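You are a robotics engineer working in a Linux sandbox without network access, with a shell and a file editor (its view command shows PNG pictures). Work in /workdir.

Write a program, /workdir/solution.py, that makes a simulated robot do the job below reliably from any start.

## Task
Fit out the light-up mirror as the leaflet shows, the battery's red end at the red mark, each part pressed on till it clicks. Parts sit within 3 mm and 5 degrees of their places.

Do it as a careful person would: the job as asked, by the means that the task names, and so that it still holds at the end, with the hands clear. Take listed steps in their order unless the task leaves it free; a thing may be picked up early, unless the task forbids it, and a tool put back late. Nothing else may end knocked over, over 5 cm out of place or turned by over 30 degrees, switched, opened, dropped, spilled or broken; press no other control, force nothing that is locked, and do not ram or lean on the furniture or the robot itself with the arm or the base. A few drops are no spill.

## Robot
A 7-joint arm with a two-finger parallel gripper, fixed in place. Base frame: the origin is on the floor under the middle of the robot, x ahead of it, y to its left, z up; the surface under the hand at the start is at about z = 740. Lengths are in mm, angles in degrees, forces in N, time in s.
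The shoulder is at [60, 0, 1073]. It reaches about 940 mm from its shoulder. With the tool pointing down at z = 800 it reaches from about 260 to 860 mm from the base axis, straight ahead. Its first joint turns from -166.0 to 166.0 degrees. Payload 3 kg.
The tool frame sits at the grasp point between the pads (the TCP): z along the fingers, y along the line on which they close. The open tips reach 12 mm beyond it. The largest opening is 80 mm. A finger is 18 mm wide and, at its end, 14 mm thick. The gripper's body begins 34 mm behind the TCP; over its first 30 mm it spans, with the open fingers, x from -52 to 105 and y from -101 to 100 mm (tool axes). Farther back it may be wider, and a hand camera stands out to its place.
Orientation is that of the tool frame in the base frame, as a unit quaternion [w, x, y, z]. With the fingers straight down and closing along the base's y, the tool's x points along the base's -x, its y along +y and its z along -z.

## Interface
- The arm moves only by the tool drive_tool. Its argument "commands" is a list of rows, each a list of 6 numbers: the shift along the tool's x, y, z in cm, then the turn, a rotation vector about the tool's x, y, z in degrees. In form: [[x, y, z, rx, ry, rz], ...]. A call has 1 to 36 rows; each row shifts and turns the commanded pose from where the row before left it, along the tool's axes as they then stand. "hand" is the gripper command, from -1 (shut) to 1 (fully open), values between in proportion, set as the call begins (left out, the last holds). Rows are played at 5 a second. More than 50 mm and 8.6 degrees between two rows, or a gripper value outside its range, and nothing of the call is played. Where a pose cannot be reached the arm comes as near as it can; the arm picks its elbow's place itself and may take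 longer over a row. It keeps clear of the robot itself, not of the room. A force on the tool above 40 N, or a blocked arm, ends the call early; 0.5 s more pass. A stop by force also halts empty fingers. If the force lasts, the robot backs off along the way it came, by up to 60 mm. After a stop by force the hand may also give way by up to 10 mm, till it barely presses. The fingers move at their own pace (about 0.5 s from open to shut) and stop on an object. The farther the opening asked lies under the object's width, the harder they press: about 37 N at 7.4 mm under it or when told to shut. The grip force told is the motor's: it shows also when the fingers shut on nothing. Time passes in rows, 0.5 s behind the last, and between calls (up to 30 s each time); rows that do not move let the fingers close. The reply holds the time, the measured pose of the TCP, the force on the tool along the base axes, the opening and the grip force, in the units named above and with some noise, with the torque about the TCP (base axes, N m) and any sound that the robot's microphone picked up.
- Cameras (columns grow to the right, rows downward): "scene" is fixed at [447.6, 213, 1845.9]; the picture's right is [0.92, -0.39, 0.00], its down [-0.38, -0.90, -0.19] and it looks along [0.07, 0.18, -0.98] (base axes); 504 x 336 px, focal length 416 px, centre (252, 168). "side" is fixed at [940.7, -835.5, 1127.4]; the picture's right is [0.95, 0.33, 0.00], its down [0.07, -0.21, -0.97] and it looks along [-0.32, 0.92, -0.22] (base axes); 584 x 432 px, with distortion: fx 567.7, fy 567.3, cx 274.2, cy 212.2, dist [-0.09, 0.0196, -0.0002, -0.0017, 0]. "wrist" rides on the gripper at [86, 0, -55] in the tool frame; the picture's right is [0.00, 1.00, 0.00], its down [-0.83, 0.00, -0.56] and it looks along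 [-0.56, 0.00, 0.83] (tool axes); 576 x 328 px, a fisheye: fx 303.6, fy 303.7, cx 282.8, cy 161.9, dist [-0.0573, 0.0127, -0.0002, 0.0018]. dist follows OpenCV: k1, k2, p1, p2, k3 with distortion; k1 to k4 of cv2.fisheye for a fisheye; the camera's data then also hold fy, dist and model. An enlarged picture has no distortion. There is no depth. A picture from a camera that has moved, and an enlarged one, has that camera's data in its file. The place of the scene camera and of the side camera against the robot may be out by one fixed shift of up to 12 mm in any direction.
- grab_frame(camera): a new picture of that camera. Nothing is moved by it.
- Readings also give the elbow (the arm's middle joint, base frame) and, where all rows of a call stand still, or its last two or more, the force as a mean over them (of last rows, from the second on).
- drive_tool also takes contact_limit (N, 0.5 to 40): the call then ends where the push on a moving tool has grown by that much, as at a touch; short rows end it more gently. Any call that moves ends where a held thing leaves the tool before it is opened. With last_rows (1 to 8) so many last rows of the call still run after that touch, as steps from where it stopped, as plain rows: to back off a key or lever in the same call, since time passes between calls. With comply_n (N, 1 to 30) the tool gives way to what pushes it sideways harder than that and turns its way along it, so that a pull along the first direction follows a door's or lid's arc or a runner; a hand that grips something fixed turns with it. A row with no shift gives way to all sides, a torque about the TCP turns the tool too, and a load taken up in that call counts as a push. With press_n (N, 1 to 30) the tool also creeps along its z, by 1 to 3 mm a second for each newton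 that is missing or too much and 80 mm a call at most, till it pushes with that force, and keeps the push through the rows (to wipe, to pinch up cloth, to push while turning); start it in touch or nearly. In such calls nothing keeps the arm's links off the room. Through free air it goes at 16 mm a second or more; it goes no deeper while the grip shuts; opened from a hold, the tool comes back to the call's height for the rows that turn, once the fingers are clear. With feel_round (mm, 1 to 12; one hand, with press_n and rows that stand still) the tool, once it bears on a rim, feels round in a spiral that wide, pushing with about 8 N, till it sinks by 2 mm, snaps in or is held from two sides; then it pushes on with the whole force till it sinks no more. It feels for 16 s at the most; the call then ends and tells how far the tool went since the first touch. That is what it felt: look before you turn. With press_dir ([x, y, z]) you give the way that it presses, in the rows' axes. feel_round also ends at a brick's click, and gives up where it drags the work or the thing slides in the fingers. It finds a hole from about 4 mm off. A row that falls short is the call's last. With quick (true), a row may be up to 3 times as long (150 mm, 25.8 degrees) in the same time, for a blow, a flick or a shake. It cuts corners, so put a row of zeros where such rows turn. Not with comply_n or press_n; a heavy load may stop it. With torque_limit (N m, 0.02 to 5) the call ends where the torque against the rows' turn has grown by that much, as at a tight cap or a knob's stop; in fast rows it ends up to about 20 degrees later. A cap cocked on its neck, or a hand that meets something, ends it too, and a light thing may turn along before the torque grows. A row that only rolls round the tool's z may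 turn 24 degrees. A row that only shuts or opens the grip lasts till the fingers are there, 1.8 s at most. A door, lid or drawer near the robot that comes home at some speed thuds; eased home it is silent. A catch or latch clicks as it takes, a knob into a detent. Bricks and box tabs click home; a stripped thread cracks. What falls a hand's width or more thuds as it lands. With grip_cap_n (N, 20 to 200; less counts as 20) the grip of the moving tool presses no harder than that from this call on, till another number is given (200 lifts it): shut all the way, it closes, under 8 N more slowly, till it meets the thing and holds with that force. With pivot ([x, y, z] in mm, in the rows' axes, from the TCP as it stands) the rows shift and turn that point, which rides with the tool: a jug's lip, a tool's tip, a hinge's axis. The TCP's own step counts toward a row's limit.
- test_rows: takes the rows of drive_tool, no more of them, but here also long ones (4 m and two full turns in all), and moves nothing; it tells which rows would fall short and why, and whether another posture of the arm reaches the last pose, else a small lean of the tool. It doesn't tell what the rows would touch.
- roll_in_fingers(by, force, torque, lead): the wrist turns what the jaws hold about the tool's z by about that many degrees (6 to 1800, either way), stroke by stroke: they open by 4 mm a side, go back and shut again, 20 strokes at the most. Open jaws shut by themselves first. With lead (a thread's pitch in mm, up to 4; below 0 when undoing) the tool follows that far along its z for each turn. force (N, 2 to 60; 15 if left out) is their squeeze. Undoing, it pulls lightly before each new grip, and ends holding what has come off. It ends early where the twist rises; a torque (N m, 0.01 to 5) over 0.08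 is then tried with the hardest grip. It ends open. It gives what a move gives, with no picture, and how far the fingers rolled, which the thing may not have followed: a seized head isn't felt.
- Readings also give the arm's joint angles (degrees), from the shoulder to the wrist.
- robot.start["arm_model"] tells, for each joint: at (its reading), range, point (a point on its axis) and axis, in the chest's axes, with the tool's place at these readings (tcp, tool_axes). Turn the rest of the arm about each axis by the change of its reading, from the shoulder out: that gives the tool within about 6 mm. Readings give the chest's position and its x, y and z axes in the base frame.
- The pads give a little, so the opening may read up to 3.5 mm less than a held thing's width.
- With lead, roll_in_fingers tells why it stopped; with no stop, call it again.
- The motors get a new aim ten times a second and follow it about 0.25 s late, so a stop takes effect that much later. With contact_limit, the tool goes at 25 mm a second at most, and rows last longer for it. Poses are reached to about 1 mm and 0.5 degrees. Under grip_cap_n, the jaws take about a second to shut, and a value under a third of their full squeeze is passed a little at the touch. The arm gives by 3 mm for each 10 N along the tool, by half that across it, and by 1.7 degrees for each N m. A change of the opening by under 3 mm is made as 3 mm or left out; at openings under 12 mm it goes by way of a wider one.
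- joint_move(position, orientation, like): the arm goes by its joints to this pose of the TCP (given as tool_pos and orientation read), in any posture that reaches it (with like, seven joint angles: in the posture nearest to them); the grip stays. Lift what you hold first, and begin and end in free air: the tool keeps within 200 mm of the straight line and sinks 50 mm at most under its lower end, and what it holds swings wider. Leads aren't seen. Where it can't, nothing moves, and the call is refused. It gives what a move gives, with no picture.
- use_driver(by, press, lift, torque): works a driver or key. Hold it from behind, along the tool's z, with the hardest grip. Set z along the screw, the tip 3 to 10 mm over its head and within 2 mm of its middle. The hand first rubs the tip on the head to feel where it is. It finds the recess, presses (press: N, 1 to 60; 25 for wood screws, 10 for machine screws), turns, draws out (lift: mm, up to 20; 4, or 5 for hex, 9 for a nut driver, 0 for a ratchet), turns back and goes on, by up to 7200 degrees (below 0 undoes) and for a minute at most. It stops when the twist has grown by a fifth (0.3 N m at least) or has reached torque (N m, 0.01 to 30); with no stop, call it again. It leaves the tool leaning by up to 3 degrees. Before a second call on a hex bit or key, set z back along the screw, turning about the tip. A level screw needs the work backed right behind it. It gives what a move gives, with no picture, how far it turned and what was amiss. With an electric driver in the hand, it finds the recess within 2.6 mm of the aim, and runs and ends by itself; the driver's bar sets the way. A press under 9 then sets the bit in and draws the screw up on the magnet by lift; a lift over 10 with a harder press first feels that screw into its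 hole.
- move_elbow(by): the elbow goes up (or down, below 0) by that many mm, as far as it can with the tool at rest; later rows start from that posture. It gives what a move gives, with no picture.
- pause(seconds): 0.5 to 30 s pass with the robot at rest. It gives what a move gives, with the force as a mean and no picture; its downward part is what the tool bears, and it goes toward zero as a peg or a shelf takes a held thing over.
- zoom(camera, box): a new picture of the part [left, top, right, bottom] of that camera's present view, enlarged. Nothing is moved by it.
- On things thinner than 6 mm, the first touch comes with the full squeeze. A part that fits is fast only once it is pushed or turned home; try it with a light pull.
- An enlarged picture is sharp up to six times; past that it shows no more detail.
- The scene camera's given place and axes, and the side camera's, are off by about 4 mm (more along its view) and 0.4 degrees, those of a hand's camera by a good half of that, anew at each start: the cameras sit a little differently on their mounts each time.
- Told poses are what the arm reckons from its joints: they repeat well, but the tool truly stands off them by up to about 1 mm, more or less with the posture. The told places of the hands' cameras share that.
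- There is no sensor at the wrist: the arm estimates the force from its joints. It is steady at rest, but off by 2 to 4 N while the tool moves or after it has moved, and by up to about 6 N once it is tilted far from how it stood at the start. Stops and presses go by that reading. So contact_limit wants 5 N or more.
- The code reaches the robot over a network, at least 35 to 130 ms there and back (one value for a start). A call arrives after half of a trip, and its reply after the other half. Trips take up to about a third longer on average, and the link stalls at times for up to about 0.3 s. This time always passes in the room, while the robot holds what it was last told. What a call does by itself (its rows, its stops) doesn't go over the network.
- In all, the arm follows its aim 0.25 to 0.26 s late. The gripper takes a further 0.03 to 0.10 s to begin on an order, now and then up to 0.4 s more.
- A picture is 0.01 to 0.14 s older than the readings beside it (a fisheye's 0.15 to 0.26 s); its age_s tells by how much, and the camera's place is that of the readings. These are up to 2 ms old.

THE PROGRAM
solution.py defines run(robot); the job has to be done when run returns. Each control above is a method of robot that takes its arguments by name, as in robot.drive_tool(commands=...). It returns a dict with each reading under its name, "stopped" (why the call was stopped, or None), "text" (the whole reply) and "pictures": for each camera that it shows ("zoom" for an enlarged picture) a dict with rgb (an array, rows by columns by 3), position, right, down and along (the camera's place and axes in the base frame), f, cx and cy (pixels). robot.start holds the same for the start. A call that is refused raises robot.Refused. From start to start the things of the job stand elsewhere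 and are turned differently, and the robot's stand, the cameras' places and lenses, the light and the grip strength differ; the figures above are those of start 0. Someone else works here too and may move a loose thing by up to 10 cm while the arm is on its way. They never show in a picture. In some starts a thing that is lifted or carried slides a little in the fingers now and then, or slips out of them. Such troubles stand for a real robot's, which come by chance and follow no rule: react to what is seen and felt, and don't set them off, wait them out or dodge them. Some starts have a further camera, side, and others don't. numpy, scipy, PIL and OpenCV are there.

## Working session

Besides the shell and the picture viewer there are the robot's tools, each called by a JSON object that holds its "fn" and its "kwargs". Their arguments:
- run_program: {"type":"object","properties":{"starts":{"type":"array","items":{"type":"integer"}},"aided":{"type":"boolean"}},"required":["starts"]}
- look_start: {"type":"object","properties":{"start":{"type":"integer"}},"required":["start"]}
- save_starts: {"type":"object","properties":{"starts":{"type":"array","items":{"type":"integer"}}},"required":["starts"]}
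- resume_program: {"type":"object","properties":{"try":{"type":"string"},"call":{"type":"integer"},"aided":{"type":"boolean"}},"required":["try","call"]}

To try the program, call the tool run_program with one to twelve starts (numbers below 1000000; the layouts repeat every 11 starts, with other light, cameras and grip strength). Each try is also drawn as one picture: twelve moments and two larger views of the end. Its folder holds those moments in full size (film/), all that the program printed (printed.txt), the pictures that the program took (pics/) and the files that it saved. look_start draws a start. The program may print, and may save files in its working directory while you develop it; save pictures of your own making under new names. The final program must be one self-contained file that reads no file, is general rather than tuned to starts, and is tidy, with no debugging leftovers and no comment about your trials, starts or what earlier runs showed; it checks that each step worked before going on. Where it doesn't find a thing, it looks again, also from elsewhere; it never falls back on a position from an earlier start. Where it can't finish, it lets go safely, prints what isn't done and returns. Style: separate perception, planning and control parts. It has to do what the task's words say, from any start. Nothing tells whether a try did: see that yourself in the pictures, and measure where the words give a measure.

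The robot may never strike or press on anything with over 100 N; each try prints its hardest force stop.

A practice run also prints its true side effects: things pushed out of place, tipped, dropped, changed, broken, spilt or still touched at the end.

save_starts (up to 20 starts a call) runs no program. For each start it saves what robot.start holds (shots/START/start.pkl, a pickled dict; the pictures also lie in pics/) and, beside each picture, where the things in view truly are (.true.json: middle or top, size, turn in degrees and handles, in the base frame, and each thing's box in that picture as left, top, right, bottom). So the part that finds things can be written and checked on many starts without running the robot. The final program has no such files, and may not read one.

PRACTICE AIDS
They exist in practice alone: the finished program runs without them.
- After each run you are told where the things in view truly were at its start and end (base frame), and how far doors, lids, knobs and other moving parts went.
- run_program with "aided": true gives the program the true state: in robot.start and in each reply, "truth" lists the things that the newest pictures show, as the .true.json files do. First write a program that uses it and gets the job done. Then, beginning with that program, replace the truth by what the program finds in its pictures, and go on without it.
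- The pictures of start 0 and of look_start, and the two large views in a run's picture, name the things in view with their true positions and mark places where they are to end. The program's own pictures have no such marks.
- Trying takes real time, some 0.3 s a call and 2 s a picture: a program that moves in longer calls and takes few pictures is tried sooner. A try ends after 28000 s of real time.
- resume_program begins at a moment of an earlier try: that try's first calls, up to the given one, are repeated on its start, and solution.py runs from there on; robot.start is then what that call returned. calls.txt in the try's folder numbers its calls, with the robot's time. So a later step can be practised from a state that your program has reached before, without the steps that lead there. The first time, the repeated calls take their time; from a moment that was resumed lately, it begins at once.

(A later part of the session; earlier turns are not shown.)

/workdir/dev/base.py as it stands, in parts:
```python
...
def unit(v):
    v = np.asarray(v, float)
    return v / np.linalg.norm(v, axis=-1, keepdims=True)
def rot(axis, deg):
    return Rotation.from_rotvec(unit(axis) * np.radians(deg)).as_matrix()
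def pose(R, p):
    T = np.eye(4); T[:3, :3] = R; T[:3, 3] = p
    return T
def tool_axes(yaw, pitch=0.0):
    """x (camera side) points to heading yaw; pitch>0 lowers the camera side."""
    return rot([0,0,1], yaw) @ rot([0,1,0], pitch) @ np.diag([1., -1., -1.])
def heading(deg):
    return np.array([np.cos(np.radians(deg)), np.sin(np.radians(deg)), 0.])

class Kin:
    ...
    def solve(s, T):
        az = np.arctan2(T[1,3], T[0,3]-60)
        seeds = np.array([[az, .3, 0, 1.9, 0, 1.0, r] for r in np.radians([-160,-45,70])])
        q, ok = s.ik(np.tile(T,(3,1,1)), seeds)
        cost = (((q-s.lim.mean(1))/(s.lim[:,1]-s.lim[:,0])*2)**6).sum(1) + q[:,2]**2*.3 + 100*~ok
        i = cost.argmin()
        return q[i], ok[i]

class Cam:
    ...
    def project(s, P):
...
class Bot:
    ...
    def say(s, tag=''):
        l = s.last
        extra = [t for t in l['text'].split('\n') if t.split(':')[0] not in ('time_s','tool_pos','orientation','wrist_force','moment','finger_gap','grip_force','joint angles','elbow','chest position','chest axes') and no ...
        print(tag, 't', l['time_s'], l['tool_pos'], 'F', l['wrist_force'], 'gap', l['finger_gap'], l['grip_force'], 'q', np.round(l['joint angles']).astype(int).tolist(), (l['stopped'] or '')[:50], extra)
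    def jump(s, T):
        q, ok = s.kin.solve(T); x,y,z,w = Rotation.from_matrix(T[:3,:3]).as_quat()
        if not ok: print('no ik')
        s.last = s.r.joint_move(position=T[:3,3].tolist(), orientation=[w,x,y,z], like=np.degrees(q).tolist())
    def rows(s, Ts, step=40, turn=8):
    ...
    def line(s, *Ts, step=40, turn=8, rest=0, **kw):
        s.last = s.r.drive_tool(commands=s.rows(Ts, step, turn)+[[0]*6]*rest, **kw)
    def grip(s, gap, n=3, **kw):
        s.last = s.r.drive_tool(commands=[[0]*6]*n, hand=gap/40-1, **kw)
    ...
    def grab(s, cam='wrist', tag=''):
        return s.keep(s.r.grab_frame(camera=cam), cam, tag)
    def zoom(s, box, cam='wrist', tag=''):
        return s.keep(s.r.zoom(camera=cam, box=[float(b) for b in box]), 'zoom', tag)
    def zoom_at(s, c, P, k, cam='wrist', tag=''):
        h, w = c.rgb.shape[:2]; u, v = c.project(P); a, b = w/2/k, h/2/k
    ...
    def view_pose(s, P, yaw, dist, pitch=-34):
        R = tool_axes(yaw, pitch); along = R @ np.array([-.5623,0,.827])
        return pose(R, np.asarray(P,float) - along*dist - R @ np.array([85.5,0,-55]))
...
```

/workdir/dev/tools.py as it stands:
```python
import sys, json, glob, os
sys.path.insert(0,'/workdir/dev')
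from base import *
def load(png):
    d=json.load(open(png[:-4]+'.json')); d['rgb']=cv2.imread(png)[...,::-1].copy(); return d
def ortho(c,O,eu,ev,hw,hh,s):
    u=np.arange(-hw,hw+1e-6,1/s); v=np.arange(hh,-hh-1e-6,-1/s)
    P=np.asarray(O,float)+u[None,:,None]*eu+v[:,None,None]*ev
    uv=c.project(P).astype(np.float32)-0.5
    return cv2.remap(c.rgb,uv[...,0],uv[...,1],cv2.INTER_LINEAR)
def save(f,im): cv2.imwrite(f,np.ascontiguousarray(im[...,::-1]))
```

View /workdir/m1.png

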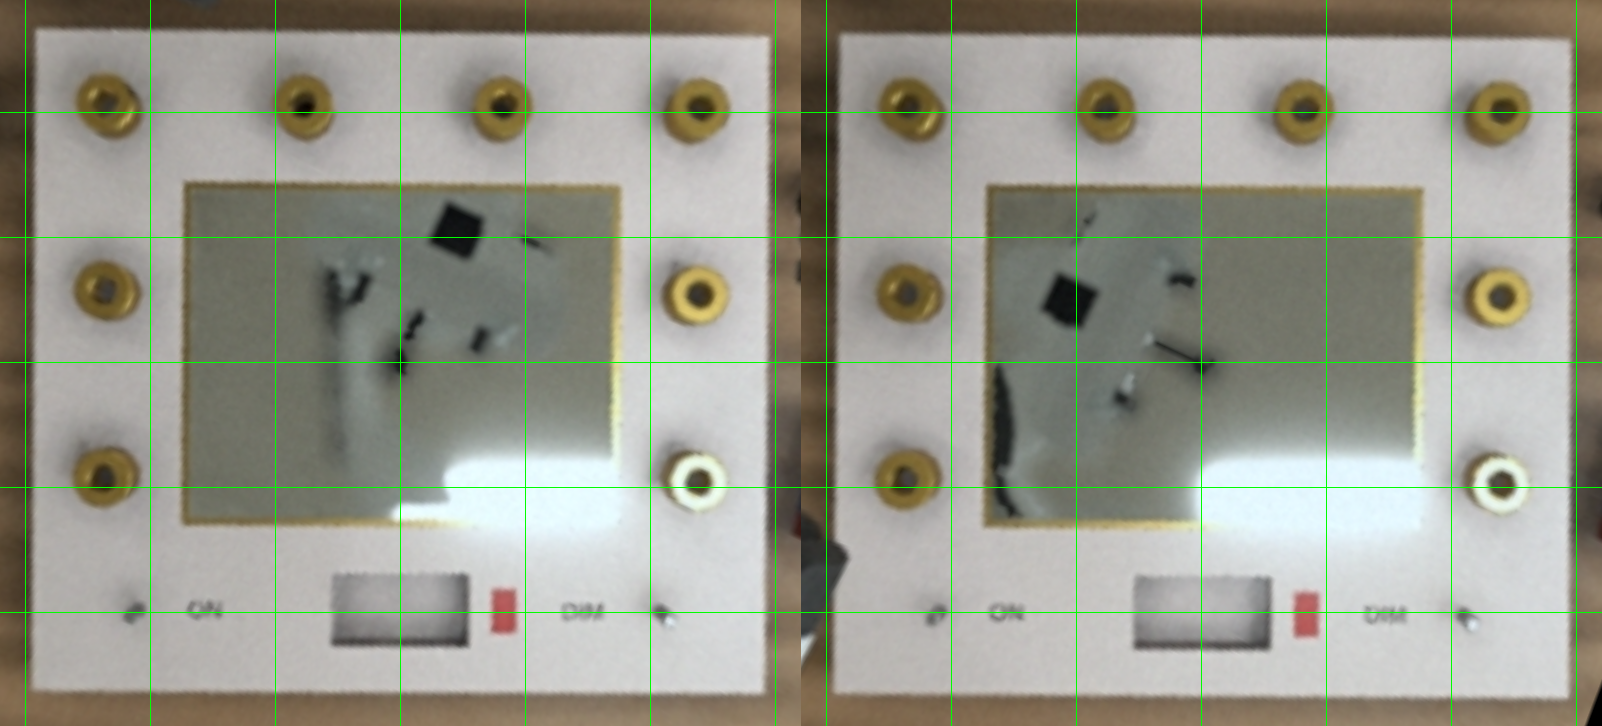

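```bash
cd /workdir && cat > dev/fit.py <<'E'
from scipy import ndimage
def apply(T, P): return np.asarray(P, float) @ T[:3,:3].T + T[:3,3]
def inv(T): return pose(T[:3,:3].T, -T[:3,:3].T @ T[:3,3])
def screw(x): return pose(Rotation.from_rotvec(np.radians(x[3:])).as_matrix(), x[:3])

class Lathe:
    """profile: list of smooth runs [(r,h),...], going from the bottom outward and up."""
    def __init__(s, *runs, n=48):
        rh, nn, sharp = [], [], []
        for run in runs:
            run = np.array(run, float); L = np.r_[0, np.cumsum(np.linalg.norm(np.diff(run,axis=0),axis=1))]
            t = np.linspace(0, L[-1], max(2, int(L[-1]/1.2)+1))
            p = np.stack([np.interp(t, L, run[:,k]) for k in (0,1)], 1)
            d = unit(np.gradient(p, axis=0))
            rh.append(p); nn.append(np.stack([d[:,1], -d[:,0]], 1)); sharp.append(sum(map(len, rh))-1)
        s.rh, nn = np.concatenate(rh), np.concatenate(nn); s.sharp = np.array(sharp[:-1], int)
        a = np.linspace(0, 2*np.pi, n+1); s.out = np.stack([np.cos(a), np.sin(a), 0*a], 1); up = np.array([0,0,1.])
        s.P = s.rh[:,None,:1]*s.out + s.rh[:,None,1:]*up; s.N = nn[:,None,:1]*s.out + nn[:,None,1:]*up
        s.size = s.rh.max(0); s.low = s.rh[:,1].min()
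        both = np.vstack([s.rh, s.rh[::-1]*[-1,1]]) + [s.size[0]+1, 1-s.low]
        m = np.zeros((int((s.size[1]-s.low+2)*10), int((2*s.size[0]+2)*10)), np.uint8)
        s.solid = cv2.erode(cv2.fillPoly(m, [np.round(both*10).astype(np.int32)], 1), np.ones((5,5))) > 0
    def holds(s, X):
        i = np.clip(((X[...,2]-s.low+1)*10).astype(int), 0, s.solid.shape[0]-1)
        j = np.clip(((np.hypot(X[...,0],X[...,1])+s.size[0]+1)*10).astype(int), 0, s.solid.shape[1]-1)
        return s.solid[i,j]
    def contour(s, eye):
        f = ((eye-s.P)*s.N).sum(-1); pts, tan = [], []
        smooth = np.ones(len(f)-1, bool); smooth[s.sharp] = False
        for a, b in (((slice(None), slice(0,-1)), (slice(None), slice(1,None))), (np.flatnonzero(smooth), np.flatnonzero(smooth)+1)):
            m = f[a]*f[b] < 0; w = (f[a][m]/(f[a][m]-f[b][m]))[:,None]
            P = s.P[a][m]*(1-w)+s.P[b][m]*w; N = s.N[a][m]*(1-w)+s.N[b][m]*w
            pts.append(P); tan.append(np.cross(N, eye-P))
        for i in s.sharp:
            m = (np.maximum(f[i], f[i+1]) > 0)[:-1]
            pts.append(s.P[i,:-1][m]); tan.append(np.cross([0,0,1.], s.out[:-1][m]))
        P, t = np.concatenate(pts), unit(np.concatenate(tan))
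        seen = ~s.holds(P[:,None] + unit(eye-P)[:,None]*np.arange(.6, 45, 1.2)[:,None]).any(1)
        return P[seen], t[seen]

class Wire:
    """segments (a, b, normals of the faces that meet there)"""
    def __init__(s, segs, step=1.5):
        P, t, N = [], [], []
        for a, b, n1, n2 in segs:
            a, b = np.array(a,float), np.array(b,float); k = max(2, int(np.linalg.norm(b-a)/step))
            for w in np.linspace(0,1,k+2)[1:-1]: P.append(a+(b-a)*w); t.append(unit(b-a)); N.append([n1,n2])
        s.P, s.t, s.N = np.array(P), np.array(t), np.array(N, float)
    def contour(s, eye):
        m = (np.einsum('ik,ijk->ij', eye-s.P, s.N) > 0).any(1)
        return s.P[m], s.t[m]
def rect(cx, cy, w, h, z):
    c = [(cx+a*w/2, cy+b*h/2, z) for a,b in ((-1,-1),(1,-1),(1,1),(-1,1))]; up=(0,0,1)
    return [(c[i], c[(i+1)%4], up, up) for i in range(4)]
def box_edges(w, h, z):
    lo, hi = rect(0,0,w,h,0), rect(0,0,w,h,z); n = [(0,-1,0),(1,0,0),(0,1,0),(-1,0,0)]
    return hi + [(lo[i][0], lo[i][1], n[i], n[i]) for i in range(4)] + [(lo[i][0], hi[i][0], n[i], n[i-1]) for i in range(4)]
def arc(r0, h0, r, a, b): 
    t = np.radians(np.linspace(a, b, 40)); return np.stack([r0+r*np.cos(t), h0+r*np.sin(t)], 1).tolist()

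def sample(img, uv):
    m = (uv.reshape(len(uv), -1, 2)-0.5).astype(np.float32)
    return cv2.remap(img, m, None, cv2.INTER_LINEAR, borderMode=cv2.BORDER_REPLICATE).reshape(uv.shape[:-1]+img.shape[2:])

def trace(c, P, t, reach):
    """edge strength along the normals, px offsets"""
    if not hasattr(c, 'tone'): c.tone = cv2.GaussianBlur(np.log(c.rgb.astype(np.float32)+25), (0,0), .7)
    uv = c.project(P); d = unit(c.project(P+.1*t)-uv); n = d[:,::-1]*[1,-1]
    k = int(np.ceil(reach))+2; s = np.arange(-k-1, k+2)
    prof = sample(c.tone, uv[:,None,None] + n[:,None,None]*s[:,None,None] + d[:,None,None]*np.array([-2,-1,0,1,2.])[:,None]).mean(2)
    g = np.linalg.norm(prof[:,2:]-prof[:,:-2], axis=-1)
    return uv, n, g, k

def peaks(g, k, want, within):
    pk = np.zeros_like(g, bool); pk[:,1:-1] = (g[:,1:-1] >= g[:,:-2]) & (g[:,1:-1] > g[:,2:])
    sc = pk*g/(g+.15)*np.exp(-.5*((np.arange(g.shape[1])-k-want[:,None])/within)**2)
    j = sc.argmax(1).clip(1, g.shape[1]-2); i = np.arange(len(g)); a,b,cc = g[i,j-1], g[i,j], g[i,j+1]
    return j-k + np.clip(.5*(a-cc)/np.minimum(a-2*b+cc, -1e-9), -1, 1), b*(sc[i,j] > 1e-3)

def inside(c, P, m=4):
    uv = c.project(P); h, w = c.rgb.shape[:2]
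    return (uv > m).all(1) & (uv < [w-m, h-m]).all(1) & ((P-c.p) @ c.R[2] > 10)

def draw(c, items, k=1):
    im = cv2.resize(c.rgb, None, fx=k, fy=k, interpolation=cv2.INTER_CUBIC)
    for shape, T in items:
        P, t = shape.contour(apply(inv(T), c.p)); P = apply(T,P); P = P[inside(c,P)]
        for u,v in c.project(P)*k: cv2.circle(im, (int(u),int(v)), 1, (255,0,255), -1)
    return im

def fit(cams, shape, place, x, span, rounds=3):
    x = np.array(x, float); span = np.array(span, float); span0 = span.copy(); D = len(x)
    m = {1:41, 2:21, 3:13, 4:9, 5:7}[D]
    grid = np.stack(np.meshgrid(*[np.linspace(-1,1,m)]*D), -1).reshape(-1,D)
    for it in range(rounds+2):
        T = place(x); score = 0; rows = []
        for c in cams:
            P, t = shape.contour(apply(inv(T), c.p)); ok = inside(c, apply(T,P)); P, t = P[ok], t[ok]
            W = apply(T,P); uv = c.project(W)
            dj = np.stack([(c.project(apply(place(x+.05*e),P))-uv)/.05 for e in np.eye(D)],-1)
            reach = min(120, max(4, np.percentile(np.linalg.norm(dj*span,axis=1).sum(1), 80))) if it < rounds else 4
            uv, n, g, k = trace(c, W, t@T[:3,:3].T, reach); J = np.einsum('ik,ikd->id', n, dj)
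            if it < rounds:
                wid = max(1., np.median(np.abs(J*span).sum(1))/(m-1))
                r = g/(g+.15); r = r - ndimage.minimum_filter1d(r, 9, axis=1)
                r = ndimage.gaussian_filter1d(ndimage.maximum_filter1d(r, int(wid)*2+1, axis=1), wid*.6, axis=1); r[:,[0,-1]] = r.mean()
                j = np.clip(np.rint((grid*span) @ J.T + k).astype(int), 0, 2*k)
                score = score + r[np.arange(len(J)), j].sum(1)
            else:
                o, w = peaks(g, k, np.zeros(len(g)), 2.); rows.append((J, o, w))
        if it < rounds: x = x + grid[score.argmax()]*span; span = span*.4
        else:
            J, o, w = [np.concatenate(v) for v in zip(*rows)]; dx = np.zeros(D)
            for _ in range(6):
                ww = (w/(w+.1))**2/(1+((o-J@dx)/1.)**2)
                dx = np.linalg.solve((J.T*ww)@J + np.diag(4/span0**2), (J.T*ww)@o)
            x = x+dx
    return x, float(np.mean((np.abs(o-J@dx) < 1.5) & (w > .06)))
E
echo "exec(open('/workdir/dev/fit.py').read())" >> dev/tools.py
cat > dev/m2.py <<'E'
from tools import *
from scipy.optimize import least_squares
S=pickle.load(open('runs/005_start0/shots.pkl','rb'))[:4]
pics=[s['pic'] for s in S]+[load(f) for f in sorted(glob.glob('runs/006_start0/pics/*zoom.png'))[:12]]
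def cam(d,x):
    c=Cam(d); E=screw(x); c.p=c.p+c.R.T@x[:3]; c.R=E[:3,:3].T@c.R; return c
names=dict(su=114,si=38,v0=99,v1=27,v2=-45,pu=104,pv=-99,mw=175,mh=137,mv=4,ru=41.5,rw=10,rh=18,bw=55,bh=29,bv=-99,sr=11,sh=4.5,pr=3,ph=11,su2=114)
def model(p):
    d=dict(zip(names,p)); R=d['sr']; h=d['sh']
    sock=Lathe([(R,0),(R,11)],[(R,11),(R-1,12)],[(R-1,12),(h+1,12)],[(h+1,12),(h,11)],[(h,11),(h,0)],n=32)
    pin=Lathe([(d['pr'],0),(d['pr'],d['ph']-1)],[(d['pr'],d['ph']-1),(d['pr']-1,d['ph'])],[(d['pr']-1,d['ph']),(0,d['ph'])],n=16)
    it=[(sock,[u,v,0]) for u,v in [(-d['su'],d['v0']),(-d['si'],d['v0']),(d['si'],d['v0']),(d['su'],d['v0']),(d['su2'],d['v1']),(-d['su2'],d['v1']),(d['su2'],d['v2']),(-d['su2'],d['v2'])]]
    it+=[(pin,[s*d['pu'],d['pv'],0]) for s in (-1,1)]
    it+=[(Wire(rect(0,0,296,266,0),4),[0,0,0]),(Wire(rect(0,d['mv'],d['mw'],d['mh'],0.3),4),[0,0,0]),(Wire(rect(d['ru'],d['bv'],d['rw'],d['rh'],0.1),2),[0,0,0]),(Wire(rect(0,d['bv'],d['bw'],d['bh'],0),2),[0,0,0])]
    return it
def frameT(x): return pose(rot([0,0,1],x[2]),[x[0],x[1],766])
# per view: free pose fit of the frame, to look at residual geometry by eye
p=np.array(list(names.values()),float)
class Group:
    def __init__(s,it): s.it=it
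    def contour(s,eye):
        o=[(lambda r:(r[0]+q,r[1]))(sh.contour(eye-q)) for sh,q in s.it]
        return np.concatenate([a for a,b in o]),np.concatenate([b for a,b in o])
G=Group([(a,np.array(b,float)) for a,b in model(p)])
if __name__=='__main__':
    res=[]
    for d in pics[:4]:
        c=Cam(d); x,q=fit([c],G,lambda x:pose(rot([0,0,1],x[2]),[x[0],x[1],x[3]]),[490,362,-45,766],[4,4,1,4]); print(x.round(2),q)
        res.append(draw(c,[(G,pose(rot([0,0,1],x[2]),[x[0],x[1],x[3]]))],3)[:,330*1:1400])
    save('m1.png',res[0])
E
python3 dev/m2.py
```

```text
[490.29 361.55 -45.39 765.79] 0.8671586715867159
[489.89 360.44 -45.38 765.7 ] 0.8687401159725883
[490.41 360.23 -45.33 765.68] 0.8724301528729573
[491.11 361.26 -45.41 765.98] 0.8782287822878229
```

View /workdir/m1.png

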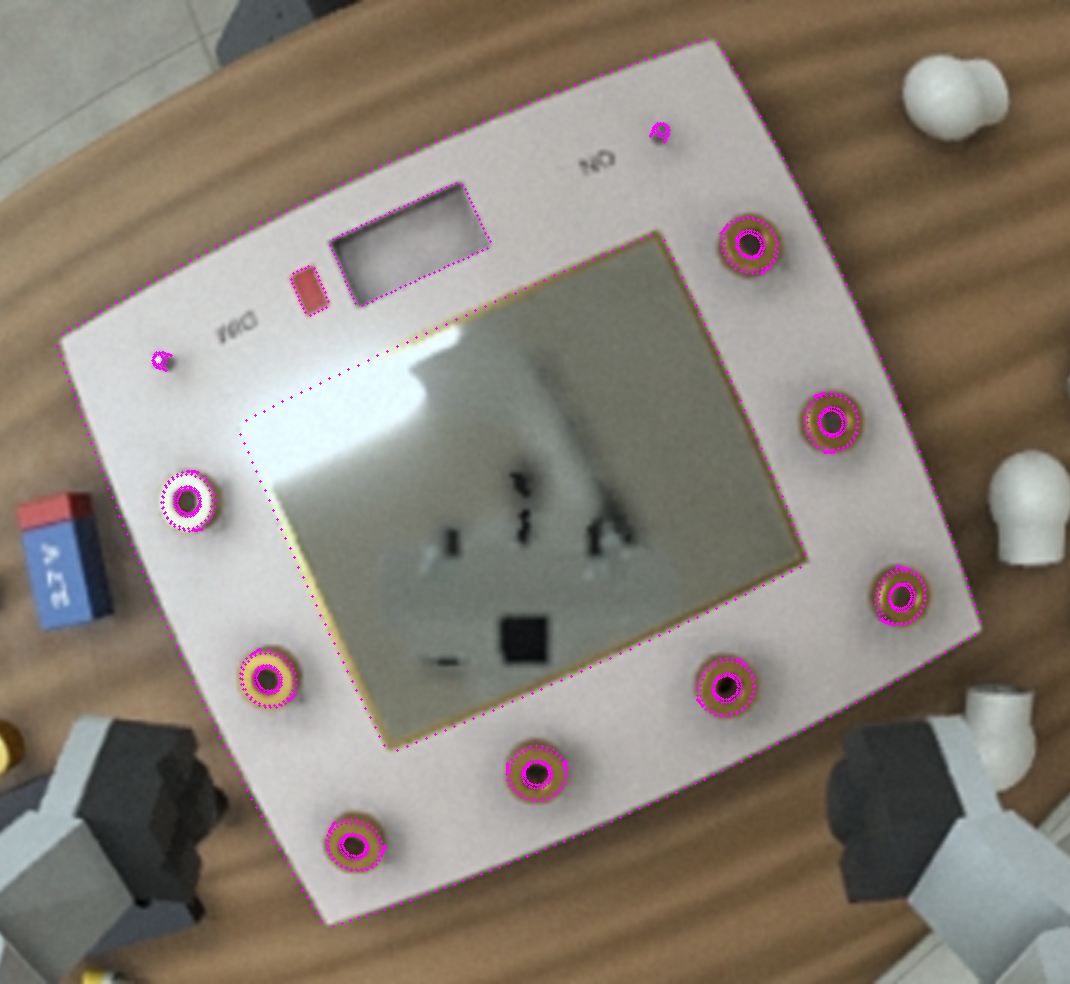

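```bash
cd /workdir && cat > dev/e3.py <<'E'
def run(robot):
    b = Bot(robot)
    F = pose(rot([0,0,1],-45.4),[490.4,360.9,766])
    pts = [(-114,99),(-38,99),(38,99),(114,99),(114,27),(-114,27),(114,-45),(-114,-45),(104,-99),(-104,-99),(15,-99),(-135,120),(135,120),(135,-120),(-135,-120)]
    for yaw,pitch,P in ((20,-34,None),(200,0,[450,320,960]),(110,0,[450,320,960]),(290,0,[450,320,960]),(20,0,[450,320,960])):
        b.jump(b.view_pose(F[:3,3],yaw,330) if P is None else pose(tool_axes(yaw,pitch),P)); b.last = robot.pause(seconds=0.5); b.say()
        c = b.grab(tag='full')
        for u,v in pts:
            W = F[:3,:3]@[u,v,8]+F[:3,3]; uv = c.project(W)
            if 30<uv[0]<546 and 25<uv[1]<310:
                b.zoom([uv[0]-40,uv[1]-40,uv[0]+40,uv[1]+40],tag='z')
    for g in (80,40,0):
        b.grip(g,5); b.say()
        for y in ((-1,1) if g else (0,)):
            T=b.T; uv=c.project(T[:3,:3]@[0,y*(g/2+8),0]+T[:3,3])
            b.zoom([uv[0]-50,uv[1]-50,uv[0]+50,uv[1]+50],tag='finger')
    b.save()
E
cat dev/base.py dev/e3.py > solution.py
```

```text
(no output)
```

{"fn": "run_program", "kwargs": {"starts": [0]}}

```text
start 0: the program crashed; ended at 8 s after 17 calls; force stops 0; side effects: none; picture: runs/008_start0/film.png
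truly, at the start (base frame, mm): mirror frame middle [490.0, 362.0, 759.0], turned -45.0 degrees; plug-in lamp middle [826.0, 284.0, 748.0], turned -123.0 degrees; frosted globe middle [182.0, 628.0, 758.0], turned -36.0 degrees; plug-in lamp middle [799.0, 314.0, 748.0], turned 9.0 degrees; frosted globe middle [448.0, 645.0, 758.0], turned -162.0 degrees; plug-in lamp middle [789.0, 258.0, 748.0], turned 116.0 degrees; frosted globe middle [424.0, 569.0, 758.0], turned -65.0 degrees; plug-in lamp middle [875.0, 145.0, 748.0], turned 33.0 degrees; frosted globe middle [264.0, 482.0, 758.0], turned 39.0 degrees; plug-in lamp middle [628.0, 143.0, 748.0], turned -24.0 degrees; frosted globe middle [118.0, 519.0, 758.0], turned -45.0 degrees; plug-in lamp middle [756.0, 383.0, 748.0], turned -46.0 degrees; frosted globe middle [525.0, 593.0, 758.0], turned 107.0 degrees; plug-in lamp middle [800.0, 0.0, 748.0], turned -99.0 degrees; frosted globe middle [347.0, 595.0, 758.0], turned -106.0 degrees; plug-in lamp middle [886.0, 214.0, 748.0], turned 39.0 degrees
truly, at the end (base frame, mm): mirror frame middle [490.0, 362.0, 759.0], turned -45.0 degrees; plug-in lamp middle [826.0, 284.0, 748.0], turned -123.0 degrees; frosted globe middle [182.0, 628.0, 758.0], turned -36.0 degrees; plug-in lamp middle [799.0, 314.0, 748.0], turned 9.0 degrees; frosted globe middle [448.0, 645.0, 758.0], turned -162.0 degrees; plug-in lamp middle [789.0, 258.0, 748.0], turned 116.0 degrees; frosted globe middle [424.0, 569.0, 758.0], turned -65.0 degrees; plug-in lamp middle [875.0, 145.0, 748.0], turned 33.0 degrees; frosted globe middle [264.0, 482.0, 758.0], turned 39.0 degrees; plug-in lamp middle [628.0, 143.0, 748.0], turned -24.0 degrees; frosted globe middle [118.0, 519.0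, 758.0], turned -45.0 degrees; plug-in lamp middle [756.0, 383.0, 748.0], turned -46.0 degrees; frosted globe middle [525.0, 593.0, 758.0], turned 107.0 degrees; plug-in lamp middle [800.0, 0.0, 748.0], turned -99.0 degrees; frosted globe middle [347.0, 595.0, 758.0], turned -106.0 degrees; plug-in lamp middle [886.0, 214.0, 748.0], turned 39.0 degrees
 t 6.5 [453.8, 347.8, 1003.1] F [-0.1, 1.0, 0.0] gap 80.0 0.1 q [42, -6, -4, 145, -53, 13, -113]  ['mean force: [-0.15, 1.04, -0.02]']
Traceback (most recent call last):
  File "solution.py", line 140, in run
    b.zoom([uv[0]-40,uv[1]-40,uv[0]+40,uv[1]+40],tag='z')
    ~~~~~~^^^^^^^^^^^^^^^^^^^^^^^^^^^^^^^^^^^^^^^^^^^^^^^
  File "solution.py", line 120, in zoom
    return s.keep(s.r.zoom(camera=cam, box=[float(b) for b in box]), 'zoom', tag)
                  ~~~~~~~~^^^^^^^^^^^^^^^^^^^^^^^^^^^^^^^^^^^^^^^^^
Refused: 341.71827916966015 is not a number from 0 to 328
```

```bash
cd /workdir && python3 - <<'E'
s=open('dev/base.py').read()
s=s.replace("""    def zoom(s, box, cam='wrist', tag=''):
""","""    def zoom(s, box, cam='wrist', tag=''):
        if cam == 'wrist': box = np.clip(box, 0, [576,328,576,328])
""")
open('dev/base.py','w').write(s)
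E
cat dev/base.py dev/e3.py > solution.py
```

```text
(no output)
```

{"fn": "run_program", "kwargs": {"starts": [0]}}

```text
start 0: the program ran to its end; ended at 37 s after 77 calls; force stops 0; side effects: none; picture: runs/009_start0/film.png
truly, at the start (base frame, mm): mirror frame middle [490.0, 362.0, 759.0], turned -45.0 degrees; plug-in lamp middle [826.0, 284.0, 748.0], turned -123.0 degrees; frosted globe middle [182.0, 628.0, 758.0], turned -36.0 degrees; plug-in lamp middle [799.0, 314.0, 748.0], turned 9.0 degrees; frosted globe middle [448.0, 645.0, 758.0], turned -162.0 degrees; plug-in lamp middle [789.0, 258.0, 748.0], turned 116.0 degrees; frosted globe middle [424.0, 569.0, 758.0], turned -65.0 degrees; plug-in lamp middle [875.0, 145.0, 748.0], turned 33.0 degrees; frosted globe middle [264.0, 482.0, 758.0], turned 39.0 degrees; plug-in lamp middle [628.0, 143.0, 748.0], turned -24.0 degrees; frosted globe middle [118.0, 519.0, 758.0], turned -45.0 degrees; plug-in lamp middle [756.0, 383.0, 748.0], turned -46.0 degrees; frosted globe middle [525.0, 593.0, 758.0], turned 107.0 degrees; plug-in lamp middle [800.0, 0.0, 748.0], turned -99.0 degrees; frosted globe middle [347.0, 595.0, 758.0], turned -106.0 degrees; plug-in lamp middle [886.0, 214.0, 748.0], turned 39.0 degrees
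truly, at the end (base frame, mm): mirror frame middle [490.0, 362.0, 759.0], turned -45.0 degrees; plug-in lamp middle [826.0, 284.0, 748.0], turned -123.0 degrees; frosted globe middle [182.0, 628.0, 758.0], turned -36.0 degrees; plug-in lamp middle [799.0, 314.0, 748.0], turned 9.0 degrees; frosted globe middle [448.0, 645.0, 758.0], turned -162.0 degrees; plug-in lamp middle [789.0, 258.0, 748.0], turned 116.0 degrees; frosted globe middle [424.0, 569.0, 758.0], turned -65.0 degrees; plug-in lamp middle [875.0, 145.0, 748.0], turned 33.0 degrees; frosted globe middle [264.0, 482.0, 758.0], turned 39.0 degrees; plug-in lamp middle [628.0, 143.0, 748.0], turned -24.0 degrees; frosted globe middle [118.0, 519.0, 758.0], turned -45.0 degrees; plug-in lamp middle [756.0, 383.0, 748.0], turned -46.0 degrees; frosted globe middle [525.0, 593.0, 758.0], turned 107.0 degrees; plug-in lamp middle [800.0, 0.0, 748.0], turned -99.0 degrees; frosted globe middle [347.0, 595.0, 758.0], turned -106.0 degrees; plug-in lamp middle [886.0, 214.0, 748.0], turned 39.0 degrees
 t 6.5 [453.8, 347.8, 1003.1] F [-0.1, 1.0, 0.0] gap 80.0 0.1 q [42, -6, -4, 145, -53, 13, -113]  ['mean force: [-0.15, 1.04, -0.02]']
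 t 12.8 [450.1, 320.3, 959.9] F [-1.5, 2.2, -1.6] gap 80.0 0.1 q [38, 2, 1, 135, 0, 44, 19]  ['mean force: [-1.45, 2.2, -1.62]']
 t 18.1 [450.1, 320.2, 959.8] F [-0.8, 0.8, -0.5] gap 80.0 0.0 q [38, 2, 1, 135, 0, 44, 110]  ['mean force: [-0.83, 0.82, -0.52]']
 t 25.0 [450.1, 320.0, 960.0] F [-0.7, 0.9, -1.4] gap 80.0 0.1 q [33, 2, 6, 135, 0, 44, -71]  ['mean force: [-0.61, 0.84, -1.41]']
 t 30.1 [450.1, 320.3, 960.0] F [-1.0, 0.3, -0.4] gap 80.0 0.0 q [31, 2, 8, 135, 0, 44, -161]  ['mean force: [-0.99, 0.34, -0.44]']
 t 32.5 [450.1, 320.4, 960.0] F [-1.0, 0.3, -0.4] gap 80.0 0.0 q [31, 2, 8, 135, 0, 44, -161]  ['mean force: [-1.02, 0.36, -0.41]']
 t 34.5 [450.1, 320.3, 959.9] F [-1.0, 0.4, -0.4] gap 40.0 0.1 q [31, 2, 8, 135, 0, 44, -161]  ['mean force: [-1.01, 0.36, -0.38]']
 t 36.5 [450.1, 320.3, 960.0] F [-1.0, 0.3, -0.4] gap 0.0 28.8 q [31, 2, 8, 135, 0, 44, -161]  ['mean force: [-1.01, 0.34, -0.4]']
```

```bash
cd /workdir && cat > dev/m3.py <<'E'
from tools import *
S=pickle.load(open('runs/009_start0/shots.pkl','rb'))
groups=[]
for s in S:
    if s['tag']=='full': groups.append([Cam(s['pic'])])
    elif s['tag']=='z': groups[-1].append(Cam(s['pic']))
def sock(R=11.5,h=4.5,H=12): return Lathe([(R,0),(R,H-1)],[(R,H-1),(R-1,H)],[(R-1,H),(h+1,H)],[(h+1,H),(h,H-1)],[(h,H-1),(h,0)],n=48)
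def pin(r=3,H=11): return Lathe([(r,0),(r,H-1)],[(r,H-1),(r-1,H)],[(r-1,H),(0,H)],n=24)
class Group:
    def __init__(s,it): s.it=[(a,np.array(b,float)) for a,b in it]
    def contour(s,eye):
        o=[(lambda r:(r[0]+q,r[1]))(sh.contour(eye-q)) for sh,q in s.it]
        return np.concatenate([a for a,b in o]),np.concatenate([b for a,b in o])
SU=[(-114,99),(-38,99),(38,99),(114,99),(114,27),(-114,27),(114,-45),(-114,-45)]
if __name__=='__main__':
    F = pose(rot([0,0,1],-45.4),[490.4,360.9,766])
    ims=[]
    g=groups[0]
    for (u,v),z in [((38,99),12),((114,27),12),((104,-99),11),((15,-99),0),((135,120),0),((-135,-120),0)]:
        W=apply(F,[u,v,z]); c=min(g[1:],key=lambda c:np.linalg.norm(c.project(W)-288))
        hw=20 if u!=15 else 40
        im=ortho(c,W,F[:3,0],F[:3,1],hw,hw,240/hw)
        for k in range(-hw,hw+1,5 if hw==20 else 10):
            p=int((hw+k)*240/hw); cv2.line(im,(p,0),(p,12),(0,255,0),1); cv2.line(im,(0,p),(12,p),(0,255,0),1)
        ims.append(im)
    save('m1.png',np.vstack([np.hstack(ims[:3]),np.hstack(ims[3:])]))
E
python3 dev/m3.py
```

```text
(no output)
```

View /workdir/m1.png

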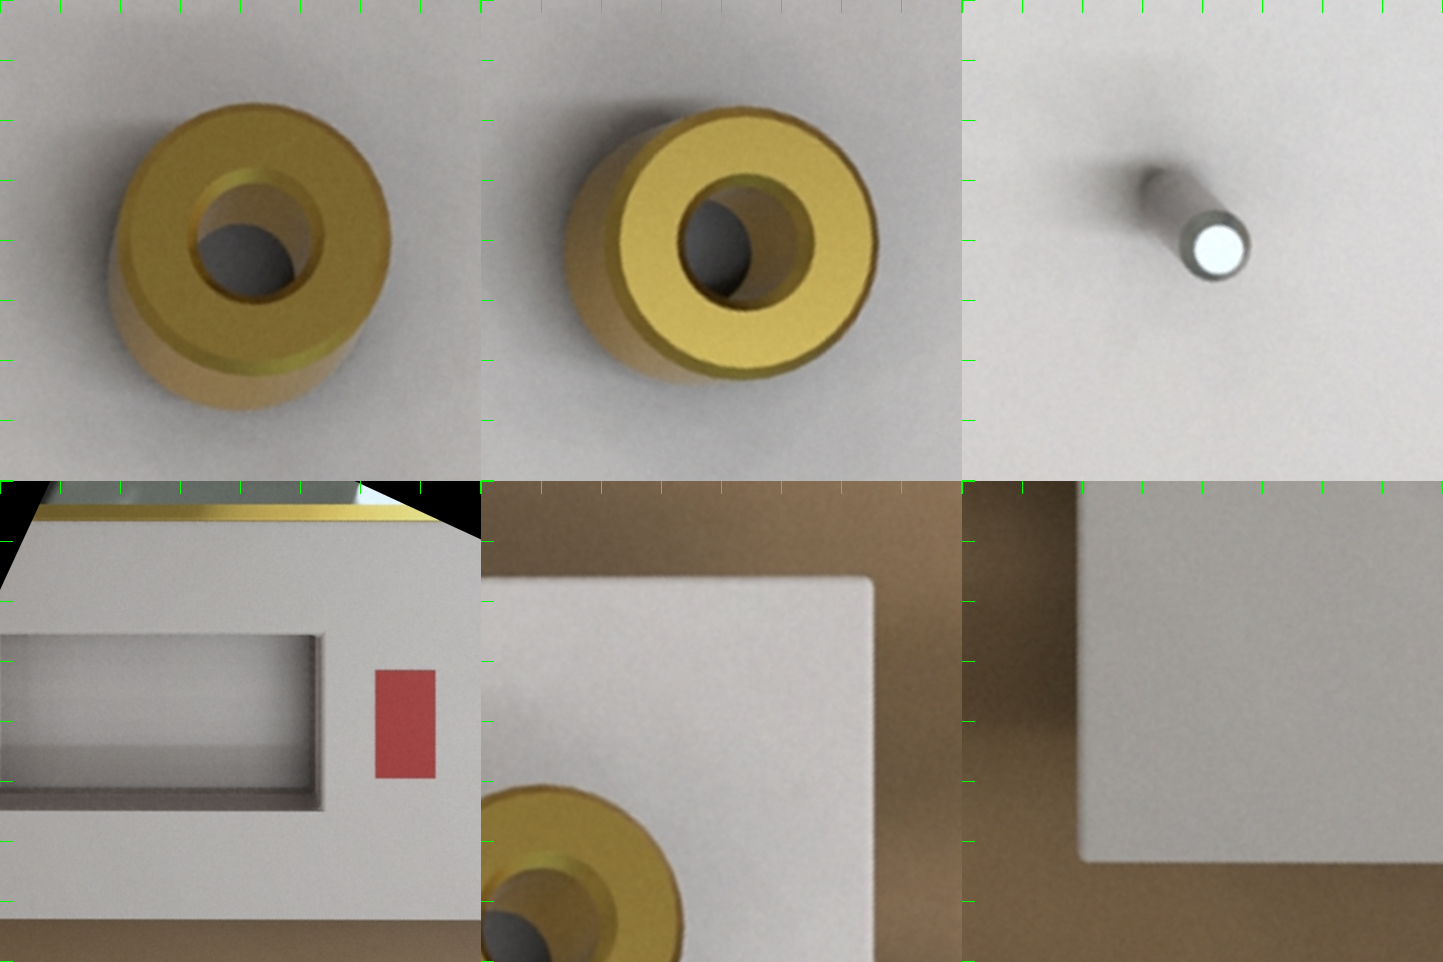

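```bash
cd /workdir && cat > dev/m4.py <<'E'
from m3 import *
from scipy.optimize import least_squares
F = pose(rot([0,0,1],-45.4),[490.4,360.9,766])
def corner(a,b): 
    up=(0,0,1); return Wire([((0,-b*1,0),(0,-b*25,0),up,up),((-a*1,0,0),(-a*25,0,0),up,up)],1)
feats=[(sock(11.5,4.75),(u,v),12) for u,v in SU]+[(pin(),(104,-99),11),(pin(),(-104,-99),11),(Wire(rect(0,0,10,18,0),1),(42,-99),0),(Wire(rect(0,0,56,29.5,0),1),(0,-99),0)]+[(corner(a,b),(a*148,b*133),0) for a in (-1,1) for b in (-1,1)]
obs=[]
for gi,g in enumerate(groups):
    for fi,(sh,(u,v),z) in enumerate(feats):
        W=apply(F,[u,v,z]); c=min(g[1:],key=lambda c:np.linalg.norm(c.project(W)-288))
        if np.abs(c.project(W)-288).max()>190: continue
        x,q=fit([c],sh,lambda x:F@pose(np.eye(3),[x[0],x[1],0]),[u,v],[5,5],4)
        if q>0.55: obs.append((gi,fi,unit(apply(F,[x[0],x[1],z])-c.p)@c.R.T,c))
        if fi==10: print(gi,fi,x.round(2),round(q,2))
pickle.dump([(a,b,d,c.p,c.R) for a,b,d,c in obs],open('dev/obs.pkl','wb'))
def res(p):
    E=screw(p[:6]); X=p[6:6+48].reshape(16,3); V=p[54:].reshape(-1,6); r=[]
    for gi,fi,d,c in obs:
        C=pose(c.R.T,c.p)@E@screw(V[gi]); Y=apply(inv(C),X[fi]); r.append(np.cross(d,unit(Y))/0.0004)
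    return np.r_[np.concatenate(r),p[:3]/3,p[3:6]/.3,(V[:,:3]/.3).ravel(),(V[:,3:]/.05).ravel(),(X[:8,2]-X[:8,2].mean())/.05,(X[10:,2]-X[:8,2].mean()+12)/.05]
X0=np.array([apply(F,[u,v,z]) for _,(u,v),z in feats])
s=least_squares(res,np.r_[np.zeros(6),X0.ravel(),np.zeros(30)],loss='soft_l1')
print(len(obs),'handeye',s.x[:6].round(2)); print(s.x[54:].reshape(-1,6).round(2)); print('rms',np.median(np.abs(res(s.x)[:3*len(obs)])))
X=s.x[6:54].reshape(16,3); C=X[12:].mean(0); e=X[14]+X[15]-X[12]-X[13]; a=np.degrees(np.arctan2(e[1],e[0])); print(C,a)
print(((X-C)@rot([0,0,1],a)).round(2))
E
python3 dev/m4.py
```

```text
0 10 [ 42.49 -99.45] 1.0
1 10 [ 41.71 -98.63] 1.0
2 10 [ 42.06 -99.51] 1.0
3 10 [ 41.03 -99.42] 1.0
4 10 [ 41.38 -99.97] 1.0
60 handeye [ 0.96 -0.28 -1.61 -0.21 -0.27  0.02]
[[-0.09 -0.04  0.21  0.04 -0.01 -0.01]
 [-0.02 -0.01 -0.12  0.01 -0.01  0.01]
 [ 0.02 -0.07 -0.04 -0.01  0.    0.01]
 [-0.07  0.12 -0.12 -0.02  0.   -0.01]
 [ 0.2   0.01  0.08 -0.01  0.    0.  ]]
rms 0.15710673473339973
[489.87369993 360.69308463 768.49430791] -45.403190721227155
[[-1.1493e+02  9.9200e+01  1.2010e+01]
 [-3.8700e+01  9.9160e+01  1.2010e+01]
 [ 3.8520e+01  9.9200e+01  1.2010e+01]
 [ 1.1476e+02  9.9230e+01  1.2010e+01]
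 [ 1.1477e+02  2.6940e+01  1.2000e+01]
 [-1.1490e+02  2.6940e+01  1.2010e+01]
 [ 1.1480e+02 -4.5260e+01  1.2000e+01]
 [-1.1484e+02 -4.5370e+01  1.2010e+01]
 [ 1.0399e+02 -9.8810e+01  1.1740e+01]
 [-1.0411e+02 -9.8840e+01  9.8200e+00]
 [ 4.1560e+01 -9.8830e+01  2.0000e-02]
 [-3.1000e-01 -9.8660e+01  1.0000e-02]
 [-1.4603e+02 -1.3142e+02  0.0000e+00]
 [-1.4612e+02  1.3142e+02  0.0000e+00]
 [ 1.4601e+02 -1.3143e+02 -0.0000e+00]
 [ 1.4614e+02  1.3143e+02 -0.0000e+00]]
```

```bash
cd /workdir && cat > dev/m5.py <<'E'
from tools import *
from scipy.optimize import least_squares
obs=pickle.load(open('dev/obs.pkl','rb'))
M=np.array([(-116,100,12),(-39,100,12),(39,100,12),(116,100,12),(116,27,12),(-116,27,12),(116,-46,12),(-116,-46,12),(105,-100,12),(-105,-100,10),(42,-100,0)],float)
def res(p):
    E=screw(p[:6]); X=apply(pose(rot([0,0,1],p[8]),[p[6],p[7],766]),M); V=p[9:].reshape(-1,6); r=[]
    for gi,fi,d,cp,cR in obs:
        if fi>10 or fi in (8,9): continue
        Y=apply(inv(pose(cR.T,cp)@E@screw(V[gi])),X[fi]); r.append(np.cross(d,unit(Y))/0.0004)
    return np.r_[np.concatenate(r),p[:3]/3,p[3:6]/.3,(V[:,:3]/.3).ravel(),(V[:,3:]/.05).ravel()]
s=least_squares(res,np.r_[np.zeros(6),490,361,-45,np.zeros(30)],loss='soft_l1')
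HE=s.x[:6]; FR=pose(rot([0,0,1],s.x[8]),[s.x[6],s.x[7],766])
def wcam(d):
    c=Cam(d); C=pose(c.R.T,c.p)@screw(HE); c.p=C[:3,3]; c.R=C[:3,:3].T; return c
def ticks(im,hw,st=5):
    for k in range(-hw,hw+1,st):
        p=int((hw+k)*im.shape[0]/2/hw); L=20 if k==0 else 10; cv2.line(im,(p,0),(p,L),(0,255,0),1); cv2.line(im,(0,p),(L,p),(0,255,0),1)
    return im
if __name__=='__main__':
    print(s.x[:9].round(2),s.x[9:].reshape(-1,6).round(2),np.median(np.abs(res(s.x)[:120])))
    S=pickle.load(open('runs/007_start0/shots.pkl','rb'))
    D={}
    for t in S: D.setdefault(t['tag'],[]).append(wcam(t['pic']))
    D['battery']=[wcam(load(f)) for f in sorted(glob.glob('runs/006_start0/pics/*zoom.png'))[12:15]]
    pickle.dump(D,open('dev/parts.pkl','wb'))
    ims=[ticks(ortho(D['lamp'][0],[628,143,748],heading(-114),heading(-24),20,20,12),20),ticks(ortho(D['globe'][0],[264,482,758],heading(-51),heading(39),30,30,8),30)]
    S=pickle.load(open('runs/009_start0/shots.pkl','rb'))
    t=S[-1]; c=wcam(t['pic']); T=t['T']
    ims.append(ticks(ortho(c,apply(T,[9,0,0]),T[:3,1],T[:3,2],20,20,12),20))
    save('m1.png',np.hstack(ims))
E
python3 dev/m5.py
```

```text
[ 1.0400e+00 -9.5000e-01 -2.0500e+00 -1.9000e-01 -3.0000e-01  5.0000e-02
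  4.9045e+02  3.6126e+02 -4.5430e+01] [[-0.16 -0.   -0.08  0.02 -0.01 -0.  ]
 [ 0.   -0.05 -0.08  0.   -0.01  0.01]
 [ 0.08 -0.02  0.1  -0.    0.01 -0.01]
 [-0.06  0.09 -0.08 -0.02 -0.   -0.  ]
 [ 0.15 -0.02  0.13 -0.    0.01  0.01]] 0.15218295701443368
```

View /workdir/m1.png

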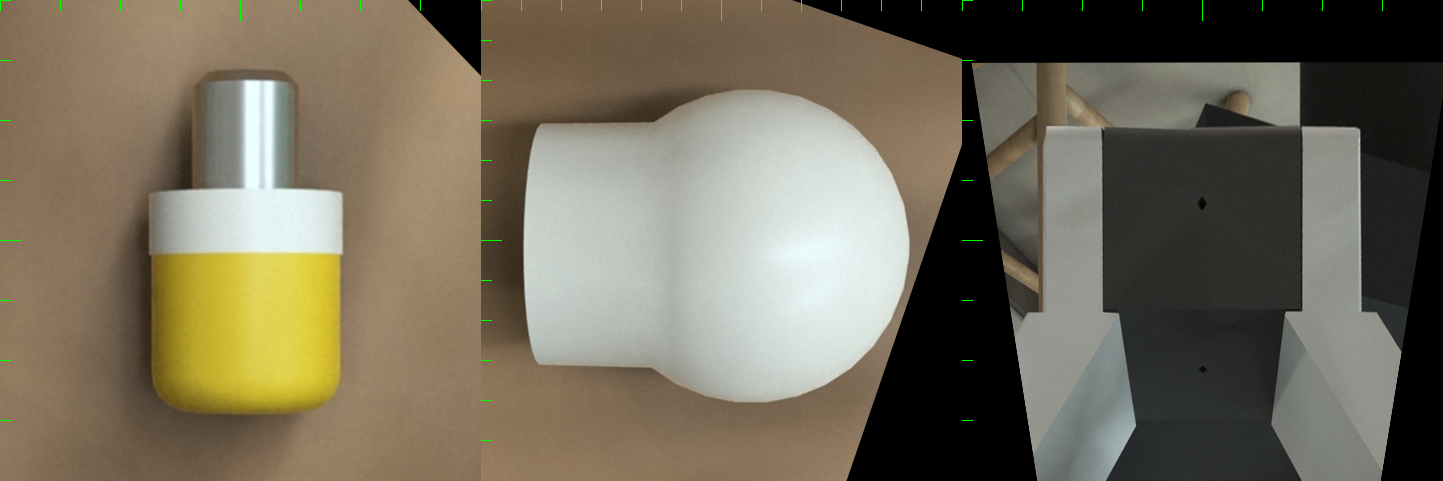

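```bash
cd /workdir && cat > dev/m6.py <<'E'
from m5 import *
D=pickle.load(open('dev/parts.pkl','rb'))
def cyl(r,h,c=1): return Lathe([(r,0),(r,h-c)],[(r,h-c),(r-c,h)],[(r-c,h),(0,h)])
def S(a,b,c): return np.diag([a,b,c,1.])
ims=[]
for n,x0,(w,h,z) in (('battery',[587,197,-147],(52,26,16)),('cover',[733,80,-70],(58,32,16))):
    best=max((fit(D[n],Wire(box_edges(w,h,z)),lambda x:pose(rot([0,0,1],x[2]),[x[0],x[1],740]),[x0[0],x0[1],x0[2]+a],[10,10,12],5) for a in (-15,0,15)),key=lambda r:r[1]); x=best[0]
    for k in range(3):
        y,q=fit(D[n],Wire(box_edges(w,h,z)),lambda y:pose(rot([0,0,1],x[2]),[y[0],y[1],740])@S(1+y[2]/w,1+y[3]/h,1+y[4]/z),[x[0],x[1],0,0,0],[2,2,3,3,3],3)
        w,h,z=w+y[2],h+y[3],z+y[4]
        x,q=fit(D[n],Wire(box_edges(w,h,z)),lambda x:pose(rot([0,0,1],x[2]),[x[0],x[1],740]),[y[0],y[1],x[2]],[1,1,2])
    print(n,x.round(1),round(w,1),round(h,1),round(z,1),q)
    ims.append(draw(D[n][1],[(Wire(box_edges(w,h,z)),pose(rot([0,0,1],x[2]),[x[0],x[1],740]))]))
for n,x,(r,z) in (('knob',[690,178],(11,16)),('button',[667,286],(8,14))):
    x,q=fit(D[n],cyl(r,z),lambda x:pose(np.eye(3),[x[0],x[1],740]),x,[10,10],4)
    for k in range(3):
        y,q=fit(D[n],cyl(r,z),lambda y:pose(np.eye(3),[y[0],y[1],740])@S(1+y[2]/r,1+y[2]/r,1+y[3]/z),[x[0],x[1],0,0],[2,2,2,3]); x=y[:2]; r+=y[2]; z+=y[3]
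    print(n,x.round(1),round(2*r,1),round(z,1),q); ims.append(draw(D[n][2],[(cyl(r,z),pose(np.eye(3),[x[0],x[1],740]))]))
GL=Lathe([(12,-16),(12,-26.5)],[(12,-26.5),(15.1,-26.5)],[(15.1,-26.5),(15.1,-12.3)]+arc(0,0,19.5,-39,90))
pl=lambda x:pose(rot([0,0,1],x[3])@rot([0,1,0],x[4]),x[:3])
x,q=fit(D['globe'],GL,pl,[266,479,759,-51,85],[4,4,2,6,6],4); print('globe',x.round(1),q); ims.append(draw(D['globe'][1],[(GL,pl(x))]))
LA=Lathe([(0,-10),(3.35,-10)],[(3.35,-10),(4.35,-9)],[(4.35,-9),(4.35,0)],[(4.35,0),(8,0)],[(8,0),(8,5)],[(7.8,5),(7.8,14)]+arc(3.8,14,4,0,90)+[(0,18)])
x,q=fit(D['lamp'],LA,pl,[631,141.5,748,156,90],[4,4,2,6,6],4); print('lamp',x.round(1),q); ims.append(draw(D['lamp'][1],[(LA,pl(x))]))
ims=[cv2.resize(i,(450,450),interpolation=cv2.INTER_AREA) for i in ims]
save('m1.png',np.vstack([np.hstack(ims[:3]),np.hstack(ims[3:])]))
E
python3 dev/m6.py
```

```text
battery [ 587.4  190.1 -148.2] 53.1 27.8 21.9 0.7394957983193278
cover [732.   72.5 -73.2] 61.8 34.8 17.6 0.75
knob [688.2 174.5] 23.7 16.1 0.5697674418604651
button [667.1 281.2] 18.0 14.2 0.5885885885885885
globe [265.9 479.  758.4 -51.   86.4] 0.3908256880733945
lamp [631.4 141.  748.2 156.2  90.4] 0.6252631578947369
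```

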